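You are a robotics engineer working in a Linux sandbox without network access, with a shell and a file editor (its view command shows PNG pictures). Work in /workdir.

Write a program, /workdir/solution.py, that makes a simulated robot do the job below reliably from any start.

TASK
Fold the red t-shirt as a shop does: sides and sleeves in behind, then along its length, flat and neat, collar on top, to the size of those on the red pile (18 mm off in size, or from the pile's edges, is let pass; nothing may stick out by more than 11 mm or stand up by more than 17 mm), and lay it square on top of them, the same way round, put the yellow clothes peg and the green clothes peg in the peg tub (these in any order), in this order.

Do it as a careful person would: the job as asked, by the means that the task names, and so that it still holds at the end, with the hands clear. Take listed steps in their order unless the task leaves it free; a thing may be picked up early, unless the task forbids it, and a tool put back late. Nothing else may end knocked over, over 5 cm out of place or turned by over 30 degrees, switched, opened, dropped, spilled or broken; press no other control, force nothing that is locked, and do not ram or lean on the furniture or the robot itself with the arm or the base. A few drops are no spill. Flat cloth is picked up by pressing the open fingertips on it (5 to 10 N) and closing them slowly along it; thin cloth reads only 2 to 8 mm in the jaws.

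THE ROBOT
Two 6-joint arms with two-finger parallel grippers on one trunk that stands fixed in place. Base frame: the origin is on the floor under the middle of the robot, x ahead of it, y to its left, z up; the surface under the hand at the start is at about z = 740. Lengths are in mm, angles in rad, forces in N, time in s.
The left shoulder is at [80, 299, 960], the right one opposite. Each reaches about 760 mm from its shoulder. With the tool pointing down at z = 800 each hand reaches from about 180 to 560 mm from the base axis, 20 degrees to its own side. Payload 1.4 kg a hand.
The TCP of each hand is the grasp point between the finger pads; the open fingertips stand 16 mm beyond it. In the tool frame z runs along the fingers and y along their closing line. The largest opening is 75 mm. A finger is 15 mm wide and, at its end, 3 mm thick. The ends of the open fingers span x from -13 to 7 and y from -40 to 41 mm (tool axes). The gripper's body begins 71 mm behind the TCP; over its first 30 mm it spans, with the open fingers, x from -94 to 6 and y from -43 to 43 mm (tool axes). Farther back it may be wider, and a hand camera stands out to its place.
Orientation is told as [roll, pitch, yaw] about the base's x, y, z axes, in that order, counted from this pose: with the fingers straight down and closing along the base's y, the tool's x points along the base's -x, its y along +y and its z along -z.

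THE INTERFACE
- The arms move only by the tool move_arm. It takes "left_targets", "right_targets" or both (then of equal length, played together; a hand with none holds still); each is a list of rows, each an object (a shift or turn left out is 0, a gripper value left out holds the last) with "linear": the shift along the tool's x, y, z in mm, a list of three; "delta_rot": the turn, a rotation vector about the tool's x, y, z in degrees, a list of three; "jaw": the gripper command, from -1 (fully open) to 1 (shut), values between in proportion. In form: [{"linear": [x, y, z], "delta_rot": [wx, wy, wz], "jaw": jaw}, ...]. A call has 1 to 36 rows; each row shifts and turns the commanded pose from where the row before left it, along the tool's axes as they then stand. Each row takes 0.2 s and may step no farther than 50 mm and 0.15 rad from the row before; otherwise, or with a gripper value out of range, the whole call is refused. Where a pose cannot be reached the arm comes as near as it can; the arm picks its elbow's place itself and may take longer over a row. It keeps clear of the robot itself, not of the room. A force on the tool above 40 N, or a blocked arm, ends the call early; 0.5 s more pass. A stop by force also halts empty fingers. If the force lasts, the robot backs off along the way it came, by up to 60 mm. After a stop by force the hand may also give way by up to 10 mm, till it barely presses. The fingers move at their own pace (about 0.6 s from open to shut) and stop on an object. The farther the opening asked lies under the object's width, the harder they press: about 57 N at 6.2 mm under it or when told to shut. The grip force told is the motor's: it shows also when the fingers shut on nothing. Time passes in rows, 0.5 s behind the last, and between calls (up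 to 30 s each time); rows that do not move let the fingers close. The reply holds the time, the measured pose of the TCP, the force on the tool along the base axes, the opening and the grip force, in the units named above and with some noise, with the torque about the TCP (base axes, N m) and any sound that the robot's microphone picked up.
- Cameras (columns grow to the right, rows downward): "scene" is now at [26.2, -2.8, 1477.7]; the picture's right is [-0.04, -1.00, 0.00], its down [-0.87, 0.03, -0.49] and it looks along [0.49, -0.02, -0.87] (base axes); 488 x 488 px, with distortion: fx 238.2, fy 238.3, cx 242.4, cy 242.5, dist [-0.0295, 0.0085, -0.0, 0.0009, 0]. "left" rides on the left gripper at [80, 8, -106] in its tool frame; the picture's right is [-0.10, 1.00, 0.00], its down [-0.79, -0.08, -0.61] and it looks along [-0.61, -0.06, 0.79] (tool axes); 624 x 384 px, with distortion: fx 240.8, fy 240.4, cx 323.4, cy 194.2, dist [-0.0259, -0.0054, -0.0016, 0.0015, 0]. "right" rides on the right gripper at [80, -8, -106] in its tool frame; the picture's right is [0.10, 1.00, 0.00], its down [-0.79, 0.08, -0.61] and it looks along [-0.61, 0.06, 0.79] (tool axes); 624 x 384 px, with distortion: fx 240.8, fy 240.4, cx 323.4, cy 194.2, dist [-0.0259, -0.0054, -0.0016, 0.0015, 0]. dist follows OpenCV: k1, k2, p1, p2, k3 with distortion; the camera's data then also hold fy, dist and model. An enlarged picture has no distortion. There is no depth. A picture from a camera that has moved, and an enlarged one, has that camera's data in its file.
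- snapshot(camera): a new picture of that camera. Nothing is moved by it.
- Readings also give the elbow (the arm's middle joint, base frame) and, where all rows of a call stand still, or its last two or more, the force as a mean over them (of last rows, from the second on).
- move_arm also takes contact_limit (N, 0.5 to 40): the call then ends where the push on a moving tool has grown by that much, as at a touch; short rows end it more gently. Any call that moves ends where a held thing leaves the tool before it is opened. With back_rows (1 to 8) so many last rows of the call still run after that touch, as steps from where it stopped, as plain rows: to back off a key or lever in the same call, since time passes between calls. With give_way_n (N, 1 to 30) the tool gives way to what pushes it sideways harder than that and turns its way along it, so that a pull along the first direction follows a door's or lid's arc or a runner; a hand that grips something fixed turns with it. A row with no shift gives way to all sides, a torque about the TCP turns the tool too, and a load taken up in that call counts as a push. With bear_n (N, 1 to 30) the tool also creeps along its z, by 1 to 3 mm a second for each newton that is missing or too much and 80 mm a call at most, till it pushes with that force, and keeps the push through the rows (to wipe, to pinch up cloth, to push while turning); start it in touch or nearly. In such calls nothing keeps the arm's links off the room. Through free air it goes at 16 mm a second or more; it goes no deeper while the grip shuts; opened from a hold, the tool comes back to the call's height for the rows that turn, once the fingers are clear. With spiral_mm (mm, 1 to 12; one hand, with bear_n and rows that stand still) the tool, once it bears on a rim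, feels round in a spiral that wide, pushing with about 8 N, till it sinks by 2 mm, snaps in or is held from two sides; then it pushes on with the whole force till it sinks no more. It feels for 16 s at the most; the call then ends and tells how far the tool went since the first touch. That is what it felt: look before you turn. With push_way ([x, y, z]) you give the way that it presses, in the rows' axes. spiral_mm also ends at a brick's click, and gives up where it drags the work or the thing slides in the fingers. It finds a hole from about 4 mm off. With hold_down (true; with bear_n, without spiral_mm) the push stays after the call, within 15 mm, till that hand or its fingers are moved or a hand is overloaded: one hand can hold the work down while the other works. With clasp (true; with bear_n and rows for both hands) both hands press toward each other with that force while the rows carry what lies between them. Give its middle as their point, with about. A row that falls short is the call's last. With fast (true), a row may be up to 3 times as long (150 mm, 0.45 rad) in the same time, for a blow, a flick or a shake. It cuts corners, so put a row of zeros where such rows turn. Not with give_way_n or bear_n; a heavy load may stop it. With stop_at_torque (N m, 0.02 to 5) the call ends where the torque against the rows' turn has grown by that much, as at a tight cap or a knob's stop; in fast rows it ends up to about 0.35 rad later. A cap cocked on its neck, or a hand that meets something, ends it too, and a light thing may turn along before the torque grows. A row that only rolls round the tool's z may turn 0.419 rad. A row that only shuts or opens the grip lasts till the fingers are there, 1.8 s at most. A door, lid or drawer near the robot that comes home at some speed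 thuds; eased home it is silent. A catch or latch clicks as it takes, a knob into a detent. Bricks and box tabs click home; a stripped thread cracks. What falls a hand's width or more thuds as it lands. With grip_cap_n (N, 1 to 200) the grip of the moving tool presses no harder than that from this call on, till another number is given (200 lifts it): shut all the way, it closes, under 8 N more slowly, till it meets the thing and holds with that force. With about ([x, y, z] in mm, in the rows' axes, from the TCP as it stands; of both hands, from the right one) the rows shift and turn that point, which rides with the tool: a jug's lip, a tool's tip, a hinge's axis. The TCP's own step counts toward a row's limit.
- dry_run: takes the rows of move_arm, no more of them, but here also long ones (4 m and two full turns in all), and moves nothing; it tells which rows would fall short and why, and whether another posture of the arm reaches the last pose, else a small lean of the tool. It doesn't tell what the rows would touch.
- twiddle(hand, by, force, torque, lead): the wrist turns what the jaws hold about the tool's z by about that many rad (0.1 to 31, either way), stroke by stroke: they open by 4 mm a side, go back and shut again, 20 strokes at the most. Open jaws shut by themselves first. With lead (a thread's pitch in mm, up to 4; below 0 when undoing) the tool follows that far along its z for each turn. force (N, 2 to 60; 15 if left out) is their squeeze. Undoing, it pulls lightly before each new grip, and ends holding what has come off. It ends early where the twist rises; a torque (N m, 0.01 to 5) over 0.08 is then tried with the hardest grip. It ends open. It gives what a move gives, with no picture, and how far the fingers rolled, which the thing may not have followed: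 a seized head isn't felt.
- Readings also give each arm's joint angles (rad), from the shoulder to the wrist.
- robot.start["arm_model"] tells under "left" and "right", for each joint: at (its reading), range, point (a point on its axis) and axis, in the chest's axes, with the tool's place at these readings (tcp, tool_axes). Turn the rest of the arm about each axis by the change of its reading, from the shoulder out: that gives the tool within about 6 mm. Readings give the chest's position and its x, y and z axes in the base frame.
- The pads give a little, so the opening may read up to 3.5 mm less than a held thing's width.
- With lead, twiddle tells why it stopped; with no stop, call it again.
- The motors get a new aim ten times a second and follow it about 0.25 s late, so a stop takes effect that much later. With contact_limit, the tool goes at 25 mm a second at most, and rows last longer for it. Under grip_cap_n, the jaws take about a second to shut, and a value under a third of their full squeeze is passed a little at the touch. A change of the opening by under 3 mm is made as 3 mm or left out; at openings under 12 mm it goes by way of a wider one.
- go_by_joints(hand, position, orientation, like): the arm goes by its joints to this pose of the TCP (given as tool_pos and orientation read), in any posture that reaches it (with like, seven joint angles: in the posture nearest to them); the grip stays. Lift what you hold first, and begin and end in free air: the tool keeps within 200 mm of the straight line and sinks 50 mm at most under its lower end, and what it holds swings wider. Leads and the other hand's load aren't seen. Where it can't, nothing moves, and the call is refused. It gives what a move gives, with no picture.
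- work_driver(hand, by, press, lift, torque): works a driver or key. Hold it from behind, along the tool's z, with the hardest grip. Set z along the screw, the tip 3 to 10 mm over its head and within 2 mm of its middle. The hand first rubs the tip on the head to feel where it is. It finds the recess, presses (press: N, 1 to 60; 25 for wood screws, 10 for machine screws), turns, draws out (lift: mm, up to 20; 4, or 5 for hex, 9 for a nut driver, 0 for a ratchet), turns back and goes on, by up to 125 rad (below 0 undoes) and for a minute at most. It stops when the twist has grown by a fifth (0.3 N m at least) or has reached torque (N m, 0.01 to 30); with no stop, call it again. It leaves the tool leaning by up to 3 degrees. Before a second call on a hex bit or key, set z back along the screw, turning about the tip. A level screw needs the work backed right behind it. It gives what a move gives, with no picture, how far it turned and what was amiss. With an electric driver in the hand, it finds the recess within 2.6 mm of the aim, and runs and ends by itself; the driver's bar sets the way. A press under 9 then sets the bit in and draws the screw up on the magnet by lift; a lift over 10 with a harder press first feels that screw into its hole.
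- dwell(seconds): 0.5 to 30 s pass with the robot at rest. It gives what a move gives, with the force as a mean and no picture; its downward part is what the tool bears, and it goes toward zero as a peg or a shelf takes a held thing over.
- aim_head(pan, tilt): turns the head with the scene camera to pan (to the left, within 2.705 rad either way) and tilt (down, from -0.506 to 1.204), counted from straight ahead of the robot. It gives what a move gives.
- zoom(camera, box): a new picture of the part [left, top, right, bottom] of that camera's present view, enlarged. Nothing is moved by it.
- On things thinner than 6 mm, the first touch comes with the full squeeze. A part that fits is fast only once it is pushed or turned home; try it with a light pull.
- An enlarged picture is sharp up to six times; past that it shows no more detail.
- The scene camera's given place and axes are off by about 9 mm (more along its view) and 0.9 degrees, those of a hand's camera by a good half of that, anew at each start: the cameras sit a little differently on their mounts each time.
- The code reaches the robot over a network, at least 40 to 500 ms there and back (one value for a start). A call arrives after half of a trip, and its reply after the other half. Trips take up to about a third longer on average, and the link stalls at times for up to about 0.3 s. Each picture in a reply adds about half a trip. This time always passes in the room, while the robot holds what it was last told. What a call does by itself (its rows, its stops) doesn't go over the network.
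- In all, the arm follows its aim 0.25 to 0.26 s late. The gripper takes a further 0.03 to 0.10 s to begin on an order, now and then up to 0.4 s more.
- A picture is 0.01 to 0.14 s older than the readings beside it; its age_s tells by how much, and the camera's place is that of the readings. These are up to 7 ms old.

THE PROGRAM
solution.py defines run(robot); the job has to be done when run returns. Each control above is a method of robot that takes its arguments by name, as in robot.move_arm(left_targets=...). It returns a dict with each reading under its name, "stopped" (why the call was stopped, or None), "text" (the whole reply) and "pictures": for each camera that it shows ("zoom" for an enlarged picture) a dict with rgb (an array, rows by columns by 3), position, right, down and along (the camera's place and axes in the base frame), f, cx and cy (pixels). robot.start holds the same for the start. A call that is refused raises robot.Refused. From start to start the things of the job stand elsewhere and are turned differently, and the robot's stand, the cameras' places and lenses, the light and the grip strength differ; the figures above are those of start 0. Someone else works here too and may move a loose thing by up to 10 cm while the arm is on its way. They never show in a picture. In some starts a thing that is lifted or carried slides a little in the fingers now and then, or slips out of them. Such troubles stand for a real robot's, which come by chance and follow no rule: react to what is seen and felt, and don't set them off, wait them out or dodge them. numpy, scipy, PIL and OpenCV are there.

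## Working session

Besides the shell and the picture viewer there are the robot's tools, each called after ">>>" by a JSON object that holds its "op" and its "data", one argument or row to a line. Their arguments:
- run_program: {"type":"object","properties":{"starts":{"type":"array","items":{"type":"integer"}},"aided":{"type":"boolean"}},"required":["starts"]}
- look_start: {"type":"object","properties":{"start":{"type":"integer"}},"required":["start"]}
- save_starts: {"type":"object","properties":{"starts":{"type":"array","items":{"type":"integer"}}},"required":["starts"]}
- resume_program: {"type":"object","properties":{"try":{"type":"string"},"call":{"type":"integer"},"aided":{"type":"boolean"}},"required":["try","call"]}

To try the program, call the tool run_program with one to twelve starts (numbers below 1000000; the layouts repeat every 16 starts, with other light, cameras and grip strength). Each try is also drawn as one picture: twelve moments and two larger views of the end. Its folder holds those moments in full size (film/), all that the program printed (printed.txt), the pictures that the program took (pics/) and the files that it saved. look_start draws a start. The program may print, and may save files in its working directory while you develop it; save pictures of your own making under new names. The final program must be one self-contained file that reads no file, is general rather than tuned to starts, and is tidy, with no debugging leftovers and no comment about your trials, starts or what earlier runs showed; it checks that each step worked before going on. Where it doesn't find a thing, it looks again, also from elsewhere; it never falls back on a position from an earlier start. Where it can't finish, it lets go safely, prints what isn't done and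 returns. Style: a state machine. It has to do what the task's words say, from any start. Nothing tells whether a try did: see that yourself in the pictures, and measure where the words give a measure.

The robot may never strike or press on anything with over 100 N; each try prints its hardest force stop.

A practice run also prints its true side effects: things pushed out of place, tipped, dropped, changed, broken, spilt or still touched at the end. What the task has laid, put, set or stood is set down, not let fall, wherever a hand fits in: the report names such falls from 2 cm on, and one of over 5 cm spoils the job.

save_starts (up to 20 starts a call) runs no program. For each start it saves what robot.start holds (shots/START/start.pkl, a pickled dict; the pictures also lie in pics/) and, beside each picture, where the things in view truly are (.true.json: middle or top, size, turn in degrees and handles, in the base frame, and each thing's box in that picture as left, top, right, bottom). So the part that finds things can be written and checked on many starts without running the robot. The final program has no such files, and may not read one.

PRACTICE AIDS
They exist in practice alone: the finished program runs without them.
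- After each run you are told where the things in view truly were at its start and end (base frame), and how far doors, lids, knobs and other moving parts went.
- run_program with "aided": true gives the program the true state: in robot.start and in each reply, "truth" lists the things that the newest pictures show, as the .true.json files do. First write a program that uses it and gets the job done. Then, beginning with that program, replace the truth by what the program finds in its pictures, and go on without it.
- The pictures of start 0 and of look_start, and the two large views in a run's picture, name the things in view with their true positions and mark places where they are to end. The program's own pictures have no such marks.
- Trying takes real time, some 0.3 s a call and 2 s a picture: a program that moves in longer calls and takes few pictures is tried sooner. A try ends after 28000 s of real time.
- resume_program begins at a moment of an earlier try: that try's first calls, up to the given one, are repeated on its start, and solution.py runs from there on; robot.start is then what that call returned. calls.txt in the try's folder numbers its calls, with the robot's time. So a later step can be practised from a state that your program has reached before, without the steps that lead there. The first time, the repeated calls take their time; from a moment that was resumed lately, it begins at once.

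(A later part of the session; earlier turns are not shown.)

```bash
cd /workdir/dev; cat f3_hands.py; cat f2_see.py
```

```text
# ---------------------------------------------------------------- pinching, holding and sliding

PINCH_FORCE = 7.0
# A ridge of the shirt's front and back reads more than this in the jaws; at the open hem the front may come alone.
RIDGE_THICKNESS = {"left": 2.65, "right": 2.45}

STRIP_WIDTH = 208.0      # between the two side folds
TAUT = 14.0              # the hands are told to stand this much farther apart than their grips
HANG_SLOPE = 0.07        # the hand at the shoulder is held higher, for the sleeve
SIDE_WAY = np.array([[247, 416], [243, 392], [137, 347], [0, 220.0]])   # from the turning point, and over the table
FRONT_WAY = 221.0        # from the turning point back to the left fold
FRONT_DIPS = (28, 14)    # of the left and the right hand on that way
TURN_AT = STRIP_WIDTH / 2 - 7 - FRONT_WAY
SHIRT_SWING, STRIP_SWING = 5, 4   # the rows that one swing takes, of the hanging shirt and of the doubled strip
SPREAD = 3.0             # at the cross fold each hand pulls outward by this much
COMB = 30.0              # the opening fingers stroke the ridge over by this much

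PUSH_FORCE, PUSH_HEIGHT, PUSH_LEAN, STROKE = 1.3, 15.0, 0.35, 100.0
PILE_SIDES = ((128, -0.1), (104, -0.075), (128, 0), (104, 0.075))   # how far each is from the middle, and off square
PILE_GYRATION, TURNING_RADIUS = 115.0, 500.0
ANGLE_WEIGHT = 70.0      # the distance that counts as much as a turn of one rad

PEG_GRIP, PEG_LIFT = 28.0, 76.0
TUB_TILT = 0.28          # a hand that is tipped farther than this meets the tub's rim


def pinch_poses(arm, spots, yaw, pitch=0.0, z=CLOTH, skew=0.6):
    """Poses for a pinch that the arm's reach and the base plate allow, those nearest to a wanted one first.

    spots holds places on the table, the better ones first; each pose comes with the index of its place.
    """
    choices = np.array(list(product(range(len(spots)), np.arange(-skew, skew + 0.01, 0.1), np.arange(-0.5, 0.88, 0.05))))
    for index, turned, tip in choices[np.argsort(np.sum(((choices - [0, 0, pitch]) / [3, 0.3, 0.35]) ** 2, axis=1))]:
        point, tool = at(spots[int(index)], z + 7 * abs(np.sin(tip))), attitude(yaw + turned, tip)
        q = arm.solve((point + 35 * UP, tool))
        q = q if q is None else arm.solve((point + at(6 * heading(arm.outward(point)), 0), tool))
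        if q is not None:
            push = arm.give(q, -1.15 * PINCH_FORCE * UP)
            if arm.clears_plate(q + push + arm.friction(q) * np.clip(push / 0.003, -1, 1)):
                yield int(index), (point, tool)


def pinch(body, poses, opening, force):
    """Presses the open fingertips on the cloth, closes them along it and lifts a little."""
    body.travel({s: (point + 35 * UP, tool) for s, (point, tool) in poses.items()}, dict.fromkeys(poses, opening))
    for s, (p, t) in poses.items(): log('pinch', s, p, np.degrees(facing(t)))  # DEV
    heights = [24, 14, 7, 2] + [0] * 11
    forces = force * np.r_[0, 0, 0, 0, 0.3, 0.6, np.linspace(0.85, 1.15, 9)]
    widths = np.r_[[opening] * 6, np.linspace(opening, 0, 7), 0, 0]
    tracks = {}
    for side, (point, tool) in poses.items():
        arm = body.arms[side]
        angles = [arm.reach((point + height * UP, tool), 0.3) for height in heights]
        tracks[side] = [q + arm.give(q, -push * UP) for q, push in zip(angles, forces)]
    body.run(tracks, dict.fromkeys(poses, widths), settle=False)
    for s in poses: log('closed', s, body.arms[s].pose()[0] - poses[s][0], body.arms[s].width, body.arms[s].force)  # DEV
    body.follow({s: [(point + height * UP, tool) for height in (0, 8, 16)] for s, (point, tool) in poses.items()})


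def pinch_up(body, side, spots, yaw, skew=0.6):
    """Pinches up flat cloth at the first of some spots that the hand can get at, and returns that spot's index."""
    arm, misses = body.arms[side], 0
    for index, pose in islice(pinch_poses(arm, spots, yaw, skew=skew), 14):
        try:
            pinch(body, {side: pose}, 38 + 8 * misses, PINCH_FORCE + misses)
        except Barred:
            continue
        if arm.holds(RIDGE_THICKNESS[side] if misses < 2 else 1):
            return index
        body.grip([side], 38)
        misses += 1
        if misses == 3:
            raise Trouble(f"the {side} hand's pinch takes no cloth")
    raise Barred(f"the {side} hand cannot get at the shirt")


def withdraw(body, sides, opening=22.0):
    """Opens the fingers and draws them back along themselves."""
    body.grip(sides, opening)
    paths = {}
    for side in sides:
        point, tool = body.arms[side].goal()
        paths[side] = [(point - tool[:, 2] * back + rise * UP, tool)
                       for back, rise in ((10, 0), (22, 2), (30, 15), (30, 45), (30, 75))]
    body.follow(paths)


def carry(body, paths):
    """Takes the cloth along paths with both hands, and checks that they still have it."""
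    body.follow(paths)
    err(body, *SIDES)  # DEV
    if not all(arm.holds() for arm in body.arms.values()):
        raise Trouble("the shirt slipped out of a hand")


class SideFold:
    """Both hands' grips on the line of the left fold, and the ways that they take it.

    grips holds the u of the two grips; ridge is the line's direction in the left hand's axes.
    A way gives, for a fraction of it, the line's middle, its direction and its length.
    """

    def __init__(self, body, lane, grips, ridge):
        self.body, self.lane, self.ridge = body, lane, ridge
        self.middle, self.span, self.along = np.mean(grips), np.ptp(grips), at(heading(lane.angle), 0)
        self.ends = [body.arms[side].goal()[0] for side in SIDES]
        self.tools = {side: arm.goal()[1] for side, arm in body.arms.items()}

    def over(self, out, height):
        """A place over the lane, so far to the left of where the hands turn back."""
        return at(self.lane.world([self.middle, TURN_AT + out]), TABLE + height)

    def hang(self, t):
        """Up, till the shirt hangs free."""
        line, centre, early = self.ends[1] - self.ends[0], np.mean(self.ends, axis=0), min(1, 2 * t)
        direction = at(heading(bearing(line) + t * wrap(self.lane.angle - bearing(line))),
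                       (1 - early) * line[2] / self.span + early * HANG_SLOPE)
        return (centre + (self.over(*SIDE_WAY[0]) - centre) * [t, t, min(1, 1.3 * t)], direction,
                np.interp(t, [0, 1], [np.linalg.norm(line), self.span + TAUT]))

    def lay_side(self, t):
        """Down to the right, so that the right sleeve and side come to lie face down."""
        marks = np.r_[0, np.cumsum(np.linalg.norm(np.diff(SIDE_WAY, axis=0), axis=1))]
        out, height = (np.interp(t * marks[-1], marks, column) for column in SIDE_WAY.T)
        return self.over(out, height), self.along + np.interp(height, [290, 395], [0, HANG_SLOPE]) * UP, self.span + TAUT

    def lay_front(self, t):
        """Back to the left, which lays the front over them. The way dips, so that the left side trails in under it."""
        height = np.interp(t, [0, 1], [SIDE_WAY[-1, 1], 13]) + 10 * np.sin(np.pi * t)
        left, right = np.multiply(FRONT_DIPS, np.interp(t, [0.3, 0.68, 1], [0, 1, 0]))
        return (self.over(t * FRONT_WAY, height - (left + right) / 2), self.along + (left - right) / self.span * UP,
                self.span + np.interp(t, [0.8, 1], [TAUT, 5]))

    def sweep(self, way, count, left, right, straight=1.0):
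        """Goes along a way while the hands turn to two attitudes (yaw from the lane's, pitch and lean).

        The left hand is turned from its attitude so that the ridge in it stays straight, less so if that is barred.
        """
        tools = {side: attitude(self.lane.angle + yaw, *tips) for side, (yaw, *tips) in zip(SIDES, (left, right))}
        bend = straight * cross(tools["left"] @ self.ridge, self.along)
        shares = np.r_[0, fractions(count)]
        lines = [[*centre, *(length / 2 * unit(direction)), t] for t, (centre, direction, length) in zip(shares, map(way, shares))]
        for change in (bend, bend / 2, 0 * bend, -0.2 * self.along):
            ends = dict(tools, left=turn(change) @ tools["left"])
            paths = {side: [] for side in SIDES}
            for line in steadied(lines[0], lines[1:], SHIRT_SWING):
                for side, sign in zip(SIDES, SIGNS):
                    paths[side].append((line[:3] - sign * line[3:6], swing(self.tools[side], ends[side], line[6])))
            try:
                carry(self.body, paths)
            except Barred:
                log('barred', change * 100)  # DEV
                continue
            self.tools = ends
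            return
        raise Barred("the hands cannot take the shirt along the lane")


class Hold:
    """Both hands' grips on a line across the shirt; the frame lies in the middle of that line.

    A knot is the frame's x, y, z and angle, and how far the fingers tip toward the collar and toward each other.
    """

    def __init__(self, body, frame):
        goals = {side: arm.goal() for side, arm in body.arms.items()}
        self.body = body
        self.grips = {s: frame.local(goals[s][0]) + [0, sign * SPREAD] for s, sign in zip(SIDES, SIGNS)}
        self.tools = {s: spun(goals[s][1], -frame.angle) for s in SIDES}
        self.knot = [*frame.origin, np.mean([goals[s][0][2] for s in SIDES]), frame.angle, 0, 0]

    def move(self, knots, step):
        """Goes through knots; where an arm is barred, the fingers trail less."""
        for ease in (0, 0.15, 0.3):
            paths = {s: [] for s in SIDES}
            for x, y, z, angle, trail, inward in steadied(self.knot, resample([self.knot, *knots], step), STRIP_SWING):
                for s, sign in zip(SIDES, SIGNS):
                    tool = spun(tipped(self.tools[s], [trail - ease, -sign * inward]), angle)
                    paths[s].append((at(Frame((x, y), angle).world(self.grips[s]), z), tool))
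            try:
                carry(self.body, paths)
            except Barred:
                log('barred', ease)  # DEV
                continue
            self.knot = knots[-1]
            return
        raise Barred("the hands cannot carry the shirt there")

    def release(self):
        """Opens the fingers, strokes the ridge over with them and takes them off the fold sideways."""
        way = np.array([[0, 0, 0], [0.15, 0, 0], [0.35, 0, 1], [0.6, 0, 3], [0.85, 4, 6], [1, 12, 9], [1, 24, 13],
                        [1, 34, 22], [1, 42, 45], [1, 42, 80]])
        frame, goals = Frame((0, 0), self.knot[3]), {side: arm.goal() for side, arm in self.body.arms.items()}
        for stroke in (COMB, COMB / 2, 0):
            paths = {s: [(goals[s][0] + at(frame.world([-share * stroke, sign * out]), rise), goals[s][1])
                         for share, out, rise in way] for s, sign in zip(SIDES, SIGNS)}
            try:
                self.body.follow(paths, dict.fromkeys(SIDES, [30] * len(way)))
            except Barred:
                log('barred comb', stroke)  # DEV
                continue
            return
        raise Barred("the hands cannot leave the fold")


def slide(body, start, end, z, force):
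    """Presses the right hand's open fingertips on a stack and slides it from one frame to another.

    The soft arm is commanded ahead by the pull that this takes; where it still falls short, it pulls harder.
    """
    arm = body.arms["right"]
    farthest = max(start, end, key=lambda frame: arm.range_to(frame.origin))
    short = max(0, arm.range_to(farthest.origin) - 560)
    grip = farthest.local(farthest.origin - short * heading(arm.outward(farthest.origin)))
    knots = np.array([[*frame.world(grip), z, frame.angle] for frame in (start, end)])
    yaw = np.average([arm.outward(knot) - knot[3] for knot in knots],
                     weights=[max(arm.range_to(knot) - 450, 20) for knot in knots])
    way, pull = unit(knots[1, :2] - knots[0, :2]), 0.3 * (force + 3.5)
    knots[1, :2] += 4 * way

    def pose(knot):
        return knot[:3], attitude(yaw + knot[3], np.clip((arm.range_to(knot) - 470) / 230, 0, 0.6))

    def pressed(pose, pull=0.0):
        q = arm.reach(pose, 0.5)
        return q + arm.give(q, at(pull * way, -force))

    def above(pose, heights):
        return [arm.reach((pose[0] + height * UP, pose[1]), 0.5) for height in heights]

    first = pose(knots[0])
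    body.travel({"right": (first[0] + 70 * UP, first[1])}, {"right": 70})
    body.run({"right": above(first, (40, 20, 8)) + [pressed(first)] * 2}, settle=False)
    astray = (arm.pose()[0] - first[0])[:2]
    goal = knots[1, :2] + astray
    log('pressed', arm.pose()[0] - first[0], arm.force)  # DEV
    knots[1, :2] += astray / 2
    path = [pressed(pose(knot), pull) for knot in resample(knots, 16)]
    body.run({"right": [pressed(first, share * pull) for share in (0.4, 0.8)] + path}, settle=False)
    for _ in range(3):
        miss = (goal - arm.pose()[0][:2]) @ way
        log('drag miss', goal - arm.pose()[0][:2], round(pull, 1), arm.force)  # DEV
        if miss < 5:
            break
        pull += min(miss, 12) / 9
        body.run({"right": [pressed(pose(knots[1]), pull)] * 2}, settle=False)
    log('drag end', goal - arm.pose()[0][:2], arm.force)  # DEV
    body.run({"right": [pressed(arm.pose())] + above(arm.pose(), (0, 10, 30, 70))})


class Push:
    """A stroke that takes the pile toward a frame; quarter counts the push's direction from the pile's u.

    The pile goes straight ahead of the fingers, so it is steered in a gentle curve, for as far as the arm can follow.
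    """

    def __init__(self, arm, start, end, quarter, height):
        depth, slant = PILE_SIDES[quarter]
        self.turned, self.height = quarter * np.pi / 2 + slant, height
        first, wanted = Frame(start.origin, start.angle + self.turned), wrap(end.angle - start.angle)
        ahead, aside = Frame(first.origin, first.angle + wanted / 2).local(end.origin)
        length = max(ahead - 0.1 * abs(aside), 1)
        off, most, t = bearing(first.local(end.origin)), length / TURNING_RADIUS, np.linspace(0, 1, int(length / 15) + 2)
        spins = np.clip(wanted + np.linspace(-0.3, 0.3, 13), -most, most)
        swerves = np.clip((off - spins / 2) * np.pi ** 2 / 2, np.abs(spins) - most, most - np.abs(spins))
        best = np.argmin(np.hypot(length * (off - spins / 2 - swerves * 2 / np.pi ** 2), ANGLE_WEIGHT * (spins - wanted)))
        angles = (first.angle + spins[best] * t + swerves[best] * np.sin(np.pi * t) / np.pi)[t * length < STROKE + 7]
        steps = heading((angles[1:] + angles[:-1]) / 2).T * length * t[1]
        self.frames = [Frame(*place) for place in zip(np.cumsum([first.origin, *steps], axis=0), angles)]
        self.touch = np.array([-depth, -np.diff(angles).mean() / (length * t[1]) * PILE_GYRATION ** 2])
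        side = np.copysign(1, wrap(arm.outward(first.world(self.touch)) - first.angle))
        self.hand = attitude(side * np.pi / 2, 0, -side * PUSH_LEAN)
        solved = (arm.solve(self.pose(index), 0.2) for index in range(len(self.frames)))
        self.track = list(takewhile(lambda q: q is not None, solved))
< truncated lines 277-296 >
... if last < 2:
            continue
        pressed = [q + arm.give(q, at(PUSH_FORCE * frame.axes[0], 0)) for q, frame in zip(push.track, push.frames)]
        try:
            body.travel({"right": push.pose(0, 32, 120)}, {"right": 0})
            body.follow({"right": [push.pose(0, 32, rise) for rise in (85, 56, 34, 19, 9, 4)]}, yield_by=0.3)
            log('shove', start.origin, round(np.degrees(start.angle), 1), 'turned', round(np.degrees(push.turned)), last, len(push.frames) - 1, 'offset', round(push.touch[1]), 'to', push.pile(last).origin, round(np.degrees(push.pile(last).angle), 1)); err(body, "right")  # DEV
            body.run({"right": [arm.reach(push.pose(0, *back), 0.3) for back in ((23, 3), (15, 2), (7, 1))] + pressed})
        except Barred:
            log('barred')  # DEV
            body.travel({"right": (at(arm.goal()[0], TABLE + 135), arm.goal()[1])})
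            continue
        short = (push.pose(last)[0] - arm.pose()[0])[:2] @ push.frames[last].axes[0]
        log('shoved', arm.pose()[0] - push.pose(last)[0], arm.force, np.degrees(turn_vector(arm.pose()[1] @ push.pose(last)[1].T)))  # DEV
        body.follow({"right": [push.pose(last, *back) for back in ((8, 2), (22, 7), (32, 25), (32, 70), (32, 120))]})
        if short > 25:
            raise Trouble("the fingers stuck on the way")
        return push.pile(last)
    raise Barred("the hand cannot get at the pile's side")


def peg_poses(arm, frame, z, grip):
    """The poses for holding a peg that lies at a frame on the level z, each after how awkward it is.

    grip is the hand's attitude on a peg that lies along x.
    """
    for yaw in (frame.angle, frame.angle + np.pi):
        twist = abs(wrap(yaw - arm.outward(frame.origin)))
        point, tool = at(frame.origin, z + 6 * abs(grip[2, 0])), spun(grip, yaw)
        q = arm.solve((point - [8, 0, 2], tool), 0.55) if twist < 2.0 else None
        if q is not None and arm.solve((point + PEG_LIFT * UP, arm.pose(q)[1]), 0.3) is not None:
            pose = point, arm.pose(q)[1]
            yield stride((point, tool), pose)[1] + 0.05 * twist + 0.03 * stride(arm.goal(), pose)[1], pose


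def unspun(tool):
    return spun(tool, -facing(tool)[0])


def peg_rest(arm, goal, level, grip):
    """How awkward it is to set a peg down at a goal, and the pose for that or None."""
    eased = upright(grip, TUB_TILT)
    cost, pose = min(peg_poses(arm, goal, level, eased), key=lambda option: option[0], default=(9, None))
    return cost + np.linalg.norm(turn_vector(grip.T @ eased)), pose


def peg_grip(body, peg, z, goal, level):
    """The pose in which the left hand best takes a peg on the level z, to set it down at a goal."""
    arm, options, barred = body.arms["left"], [], []
    for pitch, lean in product(np.arange(-0.5, 0.51, 0.125), (0, -0.25, 0.25)):
        for cost, pose in peg_poses(arm, peg, z, attitude(0, pitch, lean)):
            cost = 0.3 * abs(pitch) + 2 * (abs(lean) + cost) + peg_rest(arm, goal, level, unspun(pose[1]))[0]
            options.append((cost, pose))
    for _, (point, tool) in sorted(options, key=lambda option: option[0]):
        if all(stride((point, tool), other)[1] > 0.1 for other in barred):
            if body.allows("left", (point + PEG_LIFT * UP, tool), (point - [5, 0, 5], tool)):
                return point, tool
            barred.append((point, tool))
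    raise Barred("the hand cannot get at the peg")


# ---------------------------------------------------------------- finding things

TUB, PEG, PILE = (135.0, 100.0), (80.0, 23.0), (244.0, 215.0)
TUB_FLOOR, TUB_RIM, PILE_TOP = TABLE + 4, TABLE + 40, TABLE + 41
PEGS = ("green", "yellow")
GRID, CELL = Frame((120, -950), 0), 1.5
COLOURS = {
    "yellow": lambda r, g, b: (b < 0.58 * g) & (g > 0.6 * r) & (g < 1.05 * r) & (r > 45),
    "print": lambda r, g, b: (b < 0.68 * g) & (g > 0.6 * r) & (g < 1.05 * r) & (r > 45),
    "green": lambda r, g, b: (g > 1.22 * tint(r, g) * r + 2) & (g > 1.1 * b) & (g > 30),
    "blue": lambda r, g, b: (b > 1.35 * r) & (b > 1.1 * g) & (b > 30),
}

# A shirt of the pile from above, about its middle: the collar end, the print and the lettering.
PILE_MARKS = Outline([
    np.array([[60, 103], [80, 105], [89, 100], [94, 91], [110, 91], [114, 25], [110, 24], [108, -26], [116, -46],
              [106, -56], [103, -89], [100, -95], [93, -95], [88, -105], [60, -106]], float),
    np.array([[-3, 44.5], [-82.5, 40], [-83.5, -37.5], [-2.5, -35]]),
    np.array([[-95.5, 60], [-125, 60], [-125, -54], [-96, -54]]),
], lambda u, v: (u > 62) | ((u < 0) & (u > -98)))
STRIP_LENGTH, PRINT_TO_COLLAR = 489.0, 155.0
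PILE_PRINT = np.array([-43.0, 3.0])
PILE_LEVEL, LOAD_LEVEL = PILE_TOP - 9, PILE_TOP + 26   # the print of its top shirt, and of one more laid on it


def tint(r, g):
    """The ratio of green to red on the pale parts of a picture."""
    pale = (g > 0.8 * r) & (g > 80)
    return float(np.median(g[pale] / (r[pale] + 1))) if pale.any() else 1.0


def rim(frame, size):
    """Points round a rectangle centred on a frame."""
    return Outline([frame.world(rectangle(*size))]).points[::6]


def table_plan(view, z):
    return view.plan(GRID, np.arange(0, 750, CELL), np.arange(0, 1550, CELL), z)


def contours(mask):
    """The outlines of a mask's patches on the table plan, the largest first."""
    lines, links = cv2.findContours(mask.astype(np.uint8), cv2.RETR_CCOMP, cv2.CHAIN_APPROX_NONE)
    outer = [line for i, line in enumerate(lines) if links[0, i, 3] < 0]
    return [GRID.world(line[:, 0, ::-1] * CELL) for line in sorted(outer, key=cv2.contourArea, reverse=True)[:12]]


def patches(view, colour, z):
    """The patches of a colour on the level z: the frame, size and outline of each, and the share of red round it.

    What lies outside the picture counts as red.
    """
    plan = table_plan(view, z)
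    red = is_red(plan) | ~plan.any(axis=2)
    mask = cv2.morphologyEx(COLOURS[colour](*channels(plan)).astype(np.uint8), cv2.MORPH_CLOSE,
                            cv2.getStructuringElement(cv2.MORPH_ELLIPSE, (9, 9)))
    for points in contours(cv2.morphologyEx(mask, cv2.MORPH_OPEN, np.ones((3, 3)))):
        centre, size, angle = cv2.minAreaRect(points.astype(np.float32))
        frame, size = Frame(centre, np.radians(angle) + (size[1] > size[0]) * np.pi / 2), np.sort(size)[::-1] + CELL
        around = np.clip(GRID.local(rim(frame, size + 16)) / CELL, 0, np.array(red.shape) - 1).astype(int)
        yield frame, size, red[tuple(around.T)].mean(), points


def find_peg(view, colour):
    """The place of a peg, with u along it, or None."""
    for frame, (length, width), red, points in patches(view, colour, TABLE + 9):
        steep = np.linalg.norm(frame.origin - view.place[:2]) < 2.5 * (view.place[2] - TABLE)
        if steep and 58 < length < 108 and 12 < width < 44 and (colour != "yellow" or red < 0.35):
            moments = cv2.moments(points.astype(np.float32))
            return Frame(frame.origin, np.arctan2(2 * moments["mu11"], moments["mu20"] - moments["mu02"]) / 2)
    return None


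def find_tub(view):
    """The place of the tub, with u along it, or None. The sides away from the camera show the bare rim."""
    for frame, size, _, _ in patches(view, "blue", TUB_RIM):
        for turned, extents in ((0, size), (np.pi / 2, size[::-1])):
            box, extra = Frame(frame.origin, frame.angle + turned), extents - TUB
            camera = box.local(view.place)
            wall = np.maximum(np.abs(camera) - np.divide(TUB, 2), 0) * 40 / (view.place[2] - TABLE)
            if (extra > -14).all() and (extra < wall + 12).all():
                return Frame(box.world(-np.sign(camera) * np.clip(extra, 0, wall) / 2), box.angle)
    return None


def find_prints(view, z):
    """The outlines of the shirts' square prints on the level z."""
    return [points for _, size, red, points in patches(view, "print", z) if size[0] < 110 and size[1] > 62 and red > 0.5]


def fit_pattern(view, outline, guess, reach=80, turns=0.6, z=CLOTH):
    """The frame, near a guess, in which the cloth's edges lie on an outline; and the share of that which is seen."""
    cell, centre = 3.0, outline.points.mean(axis=0)
    half = int(np.linalg.norm(outline.points - centre, axis=1).max() / cell) + 6
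    span = np.arange(-half - int(reach / cell), half + int(reach / cell) + 1) * cell
    plan = view.plan(Frame(guess.world(centre), 0), span, span, z)
    red = is_red(plan)
    signs = (red * 1.0 - (~red & (plan[..., 0] > 90))).astype(np.float32)
    best = (-np.inf, guess)
    for angle in guess.angle + np.arange(-turns, turns + 0.01, 0.04):
        weights = np.zeros((2 * half + 1,) * 2, np.float32)
        for gap in (-12, -8, -4, 4, 8, 12):
            cells = np.round(Frame((0, 0), angle).world(outline.points - centre + gap * outline.normals) / cell)
            weights[tuple(cells.astype(int).T + half)] = np.sign(gap)
        _, score, _, (col, row) = cv2.minMaxLoc(cv2.matchTemplate(signs, weights, cv2.TM_CCORR))
        middle = guess.world(centre) + span[[row + half, col + half]]
        best = max(best, (score / np.abs(weights).sum(), Frame(middle - Frame((0, 0), angle).world(centre), angle)),
                   key=lambda fit: fit[0])
    frame, pixels = best[1], red_edges(view.rgb)
    if len(pixels) < 30:
        return frame, 0.0
    edges = view.onto(pixels, z)
    tree, marks, normals = cKDTree(edges), outline.points[::3], outline.normals[::3]
    for scale in (4, 3, 3, 2, 2, 2):
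        gap, nearest = tree.query(frame.world(marks))
        errors = dot(frame.local(edges[nearest]) - marks, normals)
        slopes = np.c_[normals, marks[:, 0] * normals[:, 1] - marks[:, 1] * normals[:, 0]]
        weighted = slopes.T / ((1.5 * scale) ** 2 + gap ** 2) * (gap < 5 * scale)
        change = np.linalg.solve(weighted @ slopes + 1e-6 * np.eye(3), weighted @ errors)
        frame = Frame(frame.world(change[:2]), frame.angle + change[2])
    return frame, float(np.mean(gap < 5))


def find_flat_shirt(view):
    """The place of the spread shirt (origin in the middle of the hem, u toward the collar), or None."""
    cell, reach = 6.0, 60
    xs, ys = np.arange(-100, 1100, cell), np.arange(-1000, 700, cell)
    red = is_red(view.plan(Frame((0, 0), 0), xs, ys, CLOTH)).astype(np.float32)
    best = (0.0, None)
    for angle in np.radians(np.arange(-180, 180, 4)):
        shape = np.zeros((2 * reach + 1,) * 2, np.float32)
        corners = Frame((0, 0), angle).world(SHIRT - [250, 0]) / cell + reach
        cv2.fillPoly(shape, [np.round(corners[:, ::-1]).astype(np.int32)], 1.0)
        weights = 1.5 * shape - 0.5 * cv2.dilate(shape, np.ones((9, 9)))
        _, score, _, (col, row) = cv2.minMaxLoc(cv2.matchTemplate(red, weights, cv2.TM_CCORR))
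        middle = np.array([xs[row + reach], ys[col + reach]])
        best = max(best, (score / shape.sum(), Frame(middle - 250 * heading(angle), angle)), key=lambda b: b[0])
    return best[1] if best[0] > 0.7 else None


def find_pile(view, shirt):
    """The place of the pile's top shirt (origin in its middle, u toward the collar), or None."""
    for mark in find_prints(view, PILE_LEVEL):
        if abs(shirt.local(mark.mean(axis=0))[1]) > 130:
            frame, share = fit_pattern(view, PILE_MARKS, Frame(mark.mean(axis=0) - PILE_PRINT, 0), 60, 0.8, PILE_LEVEL)
            log('pile share', round(share, 2))  # DEV
            if share > 0.6:
                return frame
    return None


def find_load(view, pile):
    """The outline, in the pile's terms, of the print of the shirt that was laid on it, or None."""
    for mark in find_prints(view, LOAD_LEVEL):
        if room(pile, PILE, mark.mean(axis=0)) < 0:
            return Outline([cv2.approxPolyDP(pile.local(mark).astype(np.float32), 1.6, True)[:, 0]])
    return None


def find_loaded_pile(view, load, guess):
    """The place of the pile, by the print of the shirt that was laid on it, or None."""
    shift = Frame((0, 0), guess.angle).world(load.points.mean(axis=0))
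    for middle in [mark.mean(axis=0) - shift for mark in find_prints(view, LOAD_LEVEL)] + [guess.origin]:
        frame, share = fit_pattern(view, load, Frame(middle, guess.angle), 60, 0.6, LOAD_LEVEL)
        log('load share', round(share, 2))  # DEV
        if share > 0.7:
            return frame
    return None


def cloth_outline(view, z, pile=None):
    """Points round the largest red patch on the level z, leaving out the pile if its place is given."""
    red = is_red(table_plan(view, z)).astype(np.uint8)
    if pile is not None:
        box = [at(corner, level) for corner in pile.world(rectangle(*np.add(PILE, 12))) for level in (TABLE, PILE_TOP)]
        cells = np.round(GRID.local(view.onto(view.project(box), z)) / CELL).astype(np.int32)
        cv2.fillConvexPoly(red, cv2.convexHull(cells[:, ::-1].copy()), 0)
    red = cv2.morphologyEx(red, cv2.MORPH_OPEN, np.ones((3, 3)))
    found = contours(cv2.morphologyEx(red, cv2.MORPH_CLOSE, np.ones((3, 3))))
    if not found:
        raise Trouble("the shirt is not in view")
    return found[0]


def border(points, start, end, sign):
    """The straight line v = offset + slope * u along one side of an outline, between two values of u."""
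    us = np.arange(start, end, 6.0)
    near = np.abs(points[:, 0] - us[:, None]) < 3
    seen = near.any(axis=1)
    if seen.sum() < 5:
        raise Trouble("an edge of the shirt is not in view")
    us, vs = us[seen], sign * np.where(near, sign * points[:, 1], -np.inf).max(axis=1)[seen]
    weights = np.ones(len(us))
    for _ in range(10):
        slope, offset = np.polyfit(us, vs, 1, w=weights)
        weights = (1 + ((vs - offset - slope * us) / 3) ** 2) ** -0.5
    return np.array([offset, slope])


class Strip:
    """The shirt with its sides folded in. Its frame lies in the middle of the hem, with u toward the collar.

    The collar's u is reckoned from the outline, from the print and from the hem; the middle value counts.
    """

    def __init__(self, view, guess, pile):
        outline = cloth_outline(view, TABLE + 5, pile)
        left, right = (border(guess.local(outline), 30, 440, sign) for sign in SIGNS)
        offset, slope = (left + right) / 2
        frame = guess.place(Frame((0, offset), np.arctan(slope)))
        self.frame = frame.place(Frame((border(frame.local(outline)[:, ::-1], -85, 85, -1)[0], 0), 0))
        self.outline = self.frame.local(outline)
        self.length = self.outline[:, 0].max()
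        self.widths = np.array([(left - right) @ [1, u] for u in (30, 440)])
        prints = [self.frame.local(mark.mean(axis=0)) for mark in find_prints(view, TABLE + 5)]
        log('prints', prints)  # DEV
        self.collar = np.median([self.length, STRIP_LENGTH] + [u + PRINT_TO_COLLAR for u, v in prints if abs(v) < 60])

    def edges(self, u):
        """The v of the left and the right edge."""
        return np.array([border(self.outline, u - 45, u + 45, sign) @ [1, u] for sign in SIGNS])
```

```bash
cd /workdir/dev; sed -n 1,380p f1_core.py
```

```text
"""Folds the red t-shirt, lays it on the pile, then puts the two clothes pegs in the tub."""
from functools import partial
from itertools import islice, product, takewhile

import cv2
import numpy as np
from scipy.optimize import least_squares
from scipy.spatial import cKDTree
from scipy.spatial.transform import Rotation

# Lengths are in mm, angles in rad, forces in N.
TABLE = 740.0
CLOTH = TABLE + 2.5
SIDES, SIGNS = ("left", "right"), (1, -1)
UP = np.array([0.0, 0.0, 1.0])


class Trouble(Exception):
    """A step did not work."""


class Barred(Trouble):
    """A move was not begun, since an arm could not have made it."""


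# ---------------------------------------------------------------- geometry

def unit(v):
    v = np.asarray(v, float)
    return v / np.linalg.norm(v)


def heading(angle):
    return np.array([np.cos(angle), np.sin(angle)])


def bearing(v):
    return float(np.arctan2(v[1], v[0]))


def wrap(angle):
    return (angle + np.pi) % (2 * np.pi) - np.pi


def at(xy, z):
    return np.array([xy[0], xy[1], z], float)


def skew(a):
    return np.array([[0, -a[2], a[1]], [a[2], 0, -a[0]], [-a[1], a[0], 0]], float)


def turn(vector):
    return cv2.Rodrigues(np.asarray(vector, float))[0]


def turn_vector(matrix):
    return Rotation.from_matrix(matrix).as_rotvec()


def dot(a, b):
    return (a * b).sum(axis=-1)


def cross(a, b):
    return a[..., [1, 2, 0]] * b[..., [2, 0, 1]] - a[..., [2, 0, 1]] * b[..., [1, 2, 0]]


def attitude(yaw, pitch=0.0, lean=0.0):
    """Tool axes: the hand camera faces `yaw`; the fingers are tipped that way by `pitch`, and to its left by `lean`."""
    return turn([0, 0, yaw]) @ turn([lean, 0, 0]) @ turn([0, -pitch, 0]) @ np.diag([-1.0, 1.0, -1.0])


def spun(tool, angle):
    return turn(angle * UP) @ tool


def tipped(tool, way):
    """The tool with its fingers tipped toward a level direction, by that vector's length."""
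    return turn([way[1], -way[0], 0]) @ tool


def upright(tool, slack):
    """The tool, tipped back till its fingers point down to within an angle."""
    axis = cross(tool[:, 2], -UP)
    tilt = np.arccos(np.clip(-tool[2, 2], -1, 1))
    return turn(unit(axis) * (tilt - slack)) @ tool if tilt > slack else tool


def facing(tool):
    """The yaw and the pitch of an attitude."""
    return bearing(tool[:, 1]) - np.pi / 2, float(np.arctan2(-tool[2, 0], -tool[2, 2]))


def swing(a, b, t):
    """The attitude at fraction t of the way from attitude a to attitude b."""
    return a @ turn(t * turn_vector(a.T @ b))


def blend(a, b, t):
    """The pose at fraction t of the way from pose a to pose b."""
    return a[0] + t * (b[0] - a[0]), swing(a[1], b[1], t)


def stride(a, b):
    return np.linalg.norm(b[0] - a[0]), np.linalg.norm(turn_vector(a[1].T @ b[1]))


class Frame:
    """A place and a direction on the table; u runs along the direction and v to its left."""

    def __init__(self, origin, angle):
        self.origin, self.angle = np.array(origin[:2], float), float(angle)
        self.axes = np.array([heading(angle), heading(angle + np.pi / 2)])

    def world(self, uv):
        return np.asarray(uv, float) @ self.axes + self.origin

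    def local(self, xy):
        return (np.asarray(xy, float)[..., :2] - self.origin) @ self.axes.T

    def place(self, frame):
        """Where a frame lies that is given in this one's terms."""
        return Frame(self.world(frame.origin), self.angle + frame.angle)

    def relate(self, frame):
        """A frame in this one's terms."""
        return Frame(self.local(frame.origin), wrap(frame.angle - self.angle))


def distance(a, b):
    return float(np.linalg.norm(a.origin - b.origin))


def rectangle(length, width):
    return np.array([[1, 1], [1, -1], [-1, -1], [-1, 1]]) * [length / 2, width / 2]


def room(frame, size, points):
    """How far the nearest of some points lies outside a rectangle centred on a frame."""
    gaps = np.abs(frame.local(np.atleast_2d(points))) - np.divide(size, 2)
    return float((np.linalg.norm(np.maximum(gaps, 0), axis=1) + np.minimum(gaps.max(axis=1), 0)).min())


def fractions(count):
    return np.arange(1, count + 1) / count


def resample(knots, step):
    """Rows at even steps along a line of knots; the first three columns count as the place."""
    knots = np.array(knots, float)
    lengths = np.r_[0, np.cumsum(np.linalg.norm(np.diff(knots[:, :3], axis=0), axis=1) + 1e-6)]
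    marks = lengths[-1] * fractions(int(lengths[-1] / step) + 1)
    return np.stack([np.interp(marks, lengths, column) for column in knots.T], axis=1)


def steadied(start, rows, span):
    """Rows averaged over a span. Cloth that swings to and fro once in that span then follows them without swinging."""
    padded = np.array([start] * (span - 1) + list(rows) + [rows[-1]] * (span - 1), float)
    return [padded[i:i + span].mean(axis=0) for i in range(len(rows) + span - 1)]


# ---------------------------------------------------------------- arms

JOINTS = [0, 1, 3, 4, 5, 6]
FRICTION = np.radians([0.4, 0.3, 0.92, 0.95, 0.78, 0.74])
SHOULDER_FRICTION = np.radians([0, 0.12, 0, 0, 0, 0])
STIFFNESS = np.array([80.0, 80.0, 80.0, 10.0, 10.0, 10.0])
FLEX = np.array([0.06, 0.15, 0.55])
TIP = np.array([0.0, 0.0, 16.0])
OPEN = 75.0
PLATE = np.array([169.0, 512.0, 841.0])   # the front, half width and top of the robot's base plate
HAND_PARTS = np.array([[80, 0, -106, 23], [6, 62, -75, 8], [6, -62, -75, 8], [-94, 62, -75, 8], [-94, -62, -75, 8]])
TURNS = np.array(list(product(np.arange(-8, 9) * 0.07, repeat=3)))
SHOULDER_OUT, UPPER_ARM, FOREARM, FOREARM_BENT, WRIST, HAND, HAND_BENT = 20.0, 264.0, 252.3, 0.2404, 74.0, 182.4, 44.0


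def off_plate(points):
    return np.maximum((points - PLATE).max(axis=-1), -points[..., 1] - PLATE[1])


class Arm:
    """One arm: its joints as read and as commanded, and how its true pose differs from the readings."""

    def __init__(self, side, start):
        model = start["arm_model"][side]
        chest = np.array(start["chest position"])
        self.side = side
        self.zero = np.array(model["at"])[JOINTS]
        self.points = np.array(model["point"])[JOINTS] + chest
        self.axes = np.array([unit(model["axis"][j]) for j in JOINTS])
        self.skews = [(skew(a), skew(a) @ skew(a)) for a in self.axes]
        self.limits = np.array(model["range"])[JOINTS] + [0.07, -0.07]
        self.limits[2, 0] = FOREARM_BENT + 0.3
        self.tcp = np.array(model["tcp"]) + chest
        self.tool = Rotation.from_matrix(np.array(model["tool_axes"]).T).as_matrix()
        self.base = self.points[0, :2]
        self.offset, self.flex = np.zeros(6), FLEX.copy()
        picture = start["pictures"][side]
        self.eye = self.tool.T @ (picture["position"] - self.tcp)
        self.eye_axes = self.tool.T @ camera_axes(picture)
        self.opening = OPEN
        self.read(start)
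        self.rest()

    def read(self, reply):
        self.joints = np.array(reply[self.side + "_joint angles"])[JOINTS]
        self.width = reply[self.side + "_width"]
        self.force = np.array(reply[self.side + "_wrist_force"])

    def rest(self):
        """Takes the arm's present readings for what it was last told."""
        self.aim, self.command = self.joints, self.chain(self.joints)[:2]

    def chain(self, q):
        """TCP, tool axes, joint points and joint axes of the rigid arm."""
        spin, shift = np.eye(3), np.zeros(3)
        points, axes = np.empty((6, 3)), np.empty((6, 3))
        for j, angle in enumerate(q - self.zero):
            points[j], axes[j] = spin @ self.points[j] + shift, spin @ self.axes[j]
            spin = spin @ (np.eye(3) + np.sin(angle) * self.skews[j][0] + (1 - np.cos(angle)) * self.skews[j][1])
            shift = points[j] - spin @ self.points[j]
        return spin @ self.tcp + shift, spin @ self.tool, points, axes

    def unchain(self, point, tools):
        """Elbow-up joint angles of the rigid arm that put the fingertips at a point, for each of some attitudes."""
        x, z, sign = tools[..., 0], tools[..., 2], self.axes[0, 2]
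        wrist = point - HAND_BENT * x - HAND * z - at(self.base, self.points[1, 2])
        facing = np.arctan2(wrist[:, 1], wrist[:, 0])
        out = np.c_[np.cos(facing), np.sin(facing), np.zeros(len(x))]
        tilt = np.arctan2(dot(z, out), -z[:, 2])
        level = -np.cos(tilt)[:, None] * out - np.sin(tilt)[:, None] * UP
        far, high = dot(wrist, out) - SHOULDER_OUT - WRIST * np.sin(tilt), wrist[:, 2] + WRIST * np.cos(tilt)
        elbow = np.arccos(np.clip((far ** 2 + high ** 2 - UPPER_ARM ** 2 - FOREARM ** 2)
                                  / (2 * UPPER_ARM * FOREARM), -1, 1))
        shoulder = np.arctan2(far, high) - np.arctan2(FOREARM * np.sin(elbow), UPPER_ARM + FOREARM * np.cos(elbow))
        return np.c_[sign * facing, shoulder, elbow + FOREARM_BENT, np.pi - tilt - shoulder - elbow - FOREARM_BENT,
                     np.pi / 2 - sign * np.arcsin(dot(z, cross(UP, out))),
                     sign * np.arctan2(dot(x, cross(z, level)), dot(x, level))]

    def weight(self, q):
        """Torque of the arm's own weight about the shoulder, elbow and wrist, in N m."""
        tcp, tool, points, axes = self.chain(q)
        centres = np.array([(points[1] + points[2]) / 2, (points[2] + points[3]) / 2, points[3], points[4],
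                            tcp + tool @ [-35, 0, -100]])
        masses = np.array([1.2, 1.0, 0.45, 0.4, 0.8]) * 9.81e-3
        return np.array([masses[j - 1:] @ cross(centres[j - 1:] - points[j], -UP) @ axes[j] for j in (1, 2, 3)])

    def bend(self, q):
        """True joint angles less the read ones."""
        return self.offset + np.radians(np.r_[0, self.flex * self.weight(q), 0, 0])

    def friction(self, q):
        """How far a turning joint trails its command."""
        return FRICTION + SHOULDER_FRICTION * abs(self.weight(q)[0])

    def give(self, q, force):
        """How far the soft joints must be commanded beyond q for the fingertips to press with a force."""
        tcp, tool, points, axes = self.chain(q)
        return cross(axes, tcp + tool @ TIP - points) @ force / 1000 / STIFFNESS

    def clears_plate(self, q):
        """Whether the hand's camera and body, commanded to q, stay off the robot's base plate."""
        tcp, tool = self.chain(q)[:2]
        return bool((off_plate(tcp + HAND_PARTS[:, :3] @ tool.T) > HAND_PARTS[:, 3]).all())

    def pose(self, q=None):
        """True pose of the point between the fingertips, at the present joint readings unless others are given."""
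        q = self.joints if q is None else q
        tcp, tool = self.chain(q + self.bend(q))[:2]
        return tcp + tool @ TIP, tool

    def goal(self):
        return self.pose(self.aim)

    def outward(self, point):
        return bearing(point[:2] - self.base)

    def range_to(self, point):
        return float(np.linalg.norm(point[:2] - self.base))

    def holds(self, least=1.0):
        """Whether the fingers were told to shut and have something between them."""
        return self.opening == 0 and self.width >= least

    def first_of(self, point, tools):
        """Joint readings for the first of some attitudes that the arm's joints and the base plate allow at a point."""
        angles = self.unchain(point, tools)
        parts = point + (HAND_PARTS[:, :3] - TIP) @ tools.transpose(0, 2, 1)
        chosen = angles[0]
        for _ in range(2):
            readings = angles - self.bend(chosen)
            (tcp, tool), (tip, true_tool) = self.chain(chosen)[:2], self.pose(chosen)
            gaps = off_plate(tcp + ((parts - tip) @ true_tool + TIP) @ tool.T)
            good = ((readings > self.limits[:, 0]) & (readings < self.limits[:, 1])).all(axis=1)
            good &= (angles[:, 2] > self.limits[2, 0]) & (gaps > HAND_PARTS[:, 3] + 3).all(axis=1)
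            if not good.any():
                return None
            chosen = readings[np.argmax(good)]
        return chosen

    def solve(self, pose, yield_by=0.0):
        """Joint readings that bring the fingertips to a pose, or None.

        The hand turns away from the attitude as far as it must, by yield_by at most; it rather tips outward or inward.
        """
        point, tool = pose
        q = self.first_of(point, tool[None])
        if q is not None or not yield_by:
            return q
        tips = np.outer(np.arange(0.015, yield_by, 0.015), [1, -1]).ravel()
        others = TURNS[np.linalg.norm(TURNS, axis=1) < yield_by]
        turns = np.vstack([tips[:, None] * at(heading(self.outward(point) - np.pi / 2), 0), others])
        order = np.argsort(np.r_[np.abs(tips), 1.4 * np.linalg.norm(others, axis=1) + 0.05])
        return self.first_of(point, Rotation.from_rotvec(turns[order]).as_matrix() @ tool)

    def reach(self, pose, yield_by=0.0):
        q = self.solve(pose, yield_by)
        if q is None:
            raise Barred(f"the {self.side} hand cannot reach {np.round(pose[0])}")
        return q


class Body:
    """Moves the arms along true poses, making up for the joints' friction."""

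    def __init__(self, robot):
        self.robot = robot
        self.arms = {side: Arm(side, robot.start) for side in SIDES}

    def take(self, reply):
        for arm in self.arms.values():
            arm.read(reply)
        return reply

    def wait(self, seconds):
        return self.take(self.robot.dwell(seconds=seconds))

    def send(self, tracks, widths=None, **options):
        """Commands joint tracks of equal length as rows, with an opening for each row if given."""
        poses = {s: [self.arms[s].command] + [self.arms[s].chain(q)[:2] for q in tracks[s]] for s in tracks}
        rows, reached = {s: [] for s in tracks}, {s: [] for s in tracks}
        for i in range(len(next(iter(tracks.values())))):
            strides = [stride(poses[s][i], poses[s][i + 1]) for s in tracks]
            parts = int(max(max(length / 49, angle / 0.147) for length, angle in strides)) + 1
            for s in tracks:
                before = poses[s][i]
                for k in range(1, parts + 1):
                    after = blend(poses[s][i], poses[s][i + 1], k / parts)
                    row = step_row(before, after)
                    if widths and s in widths:
                        row["jaw"] = jaw(widths[s][i])
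                    rows[s].append(row)
                    reached[s].append(after)
                    before = after
        total = len(next(iter(rows.values())))
        for first in range(0, total, 36):
            targets = {s + "_targets": rows[s][first:first + 36] for s in tracks}
            verdict = self.robot.dry_run(**targets)["text"]
            if "fall short" in verdict:
                if not first:
                    raise Barred(verdict)
                for s in tracks:
                    self.arms[s].aim = self.arms[s].joints
                raise Trouble(verdict)
            reply = self.take(self.robot.move_arm(**targets, **options))
            for s in tracks:
                self.arms[s].command = reached[s][min(first + 36, total) - 1]
                if widths and s in widths:
                    self.arms[s].opening = widths[s][-1]
            if reply["stopped"] or "out of reach" in reply["text"]:
                for s in tracks:
                    self.arms[s].rest()
                raise Trouble(reply["stopped"] or "a hand could not go all the way")
        return reply

    def run(self, tracks, widths=None, settle=True, **options):
        """Runs joint tracks, each joint commanded ahead by its friction for as long as it turns."""
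        commands = {}
        for side, track in tracks.items():
```

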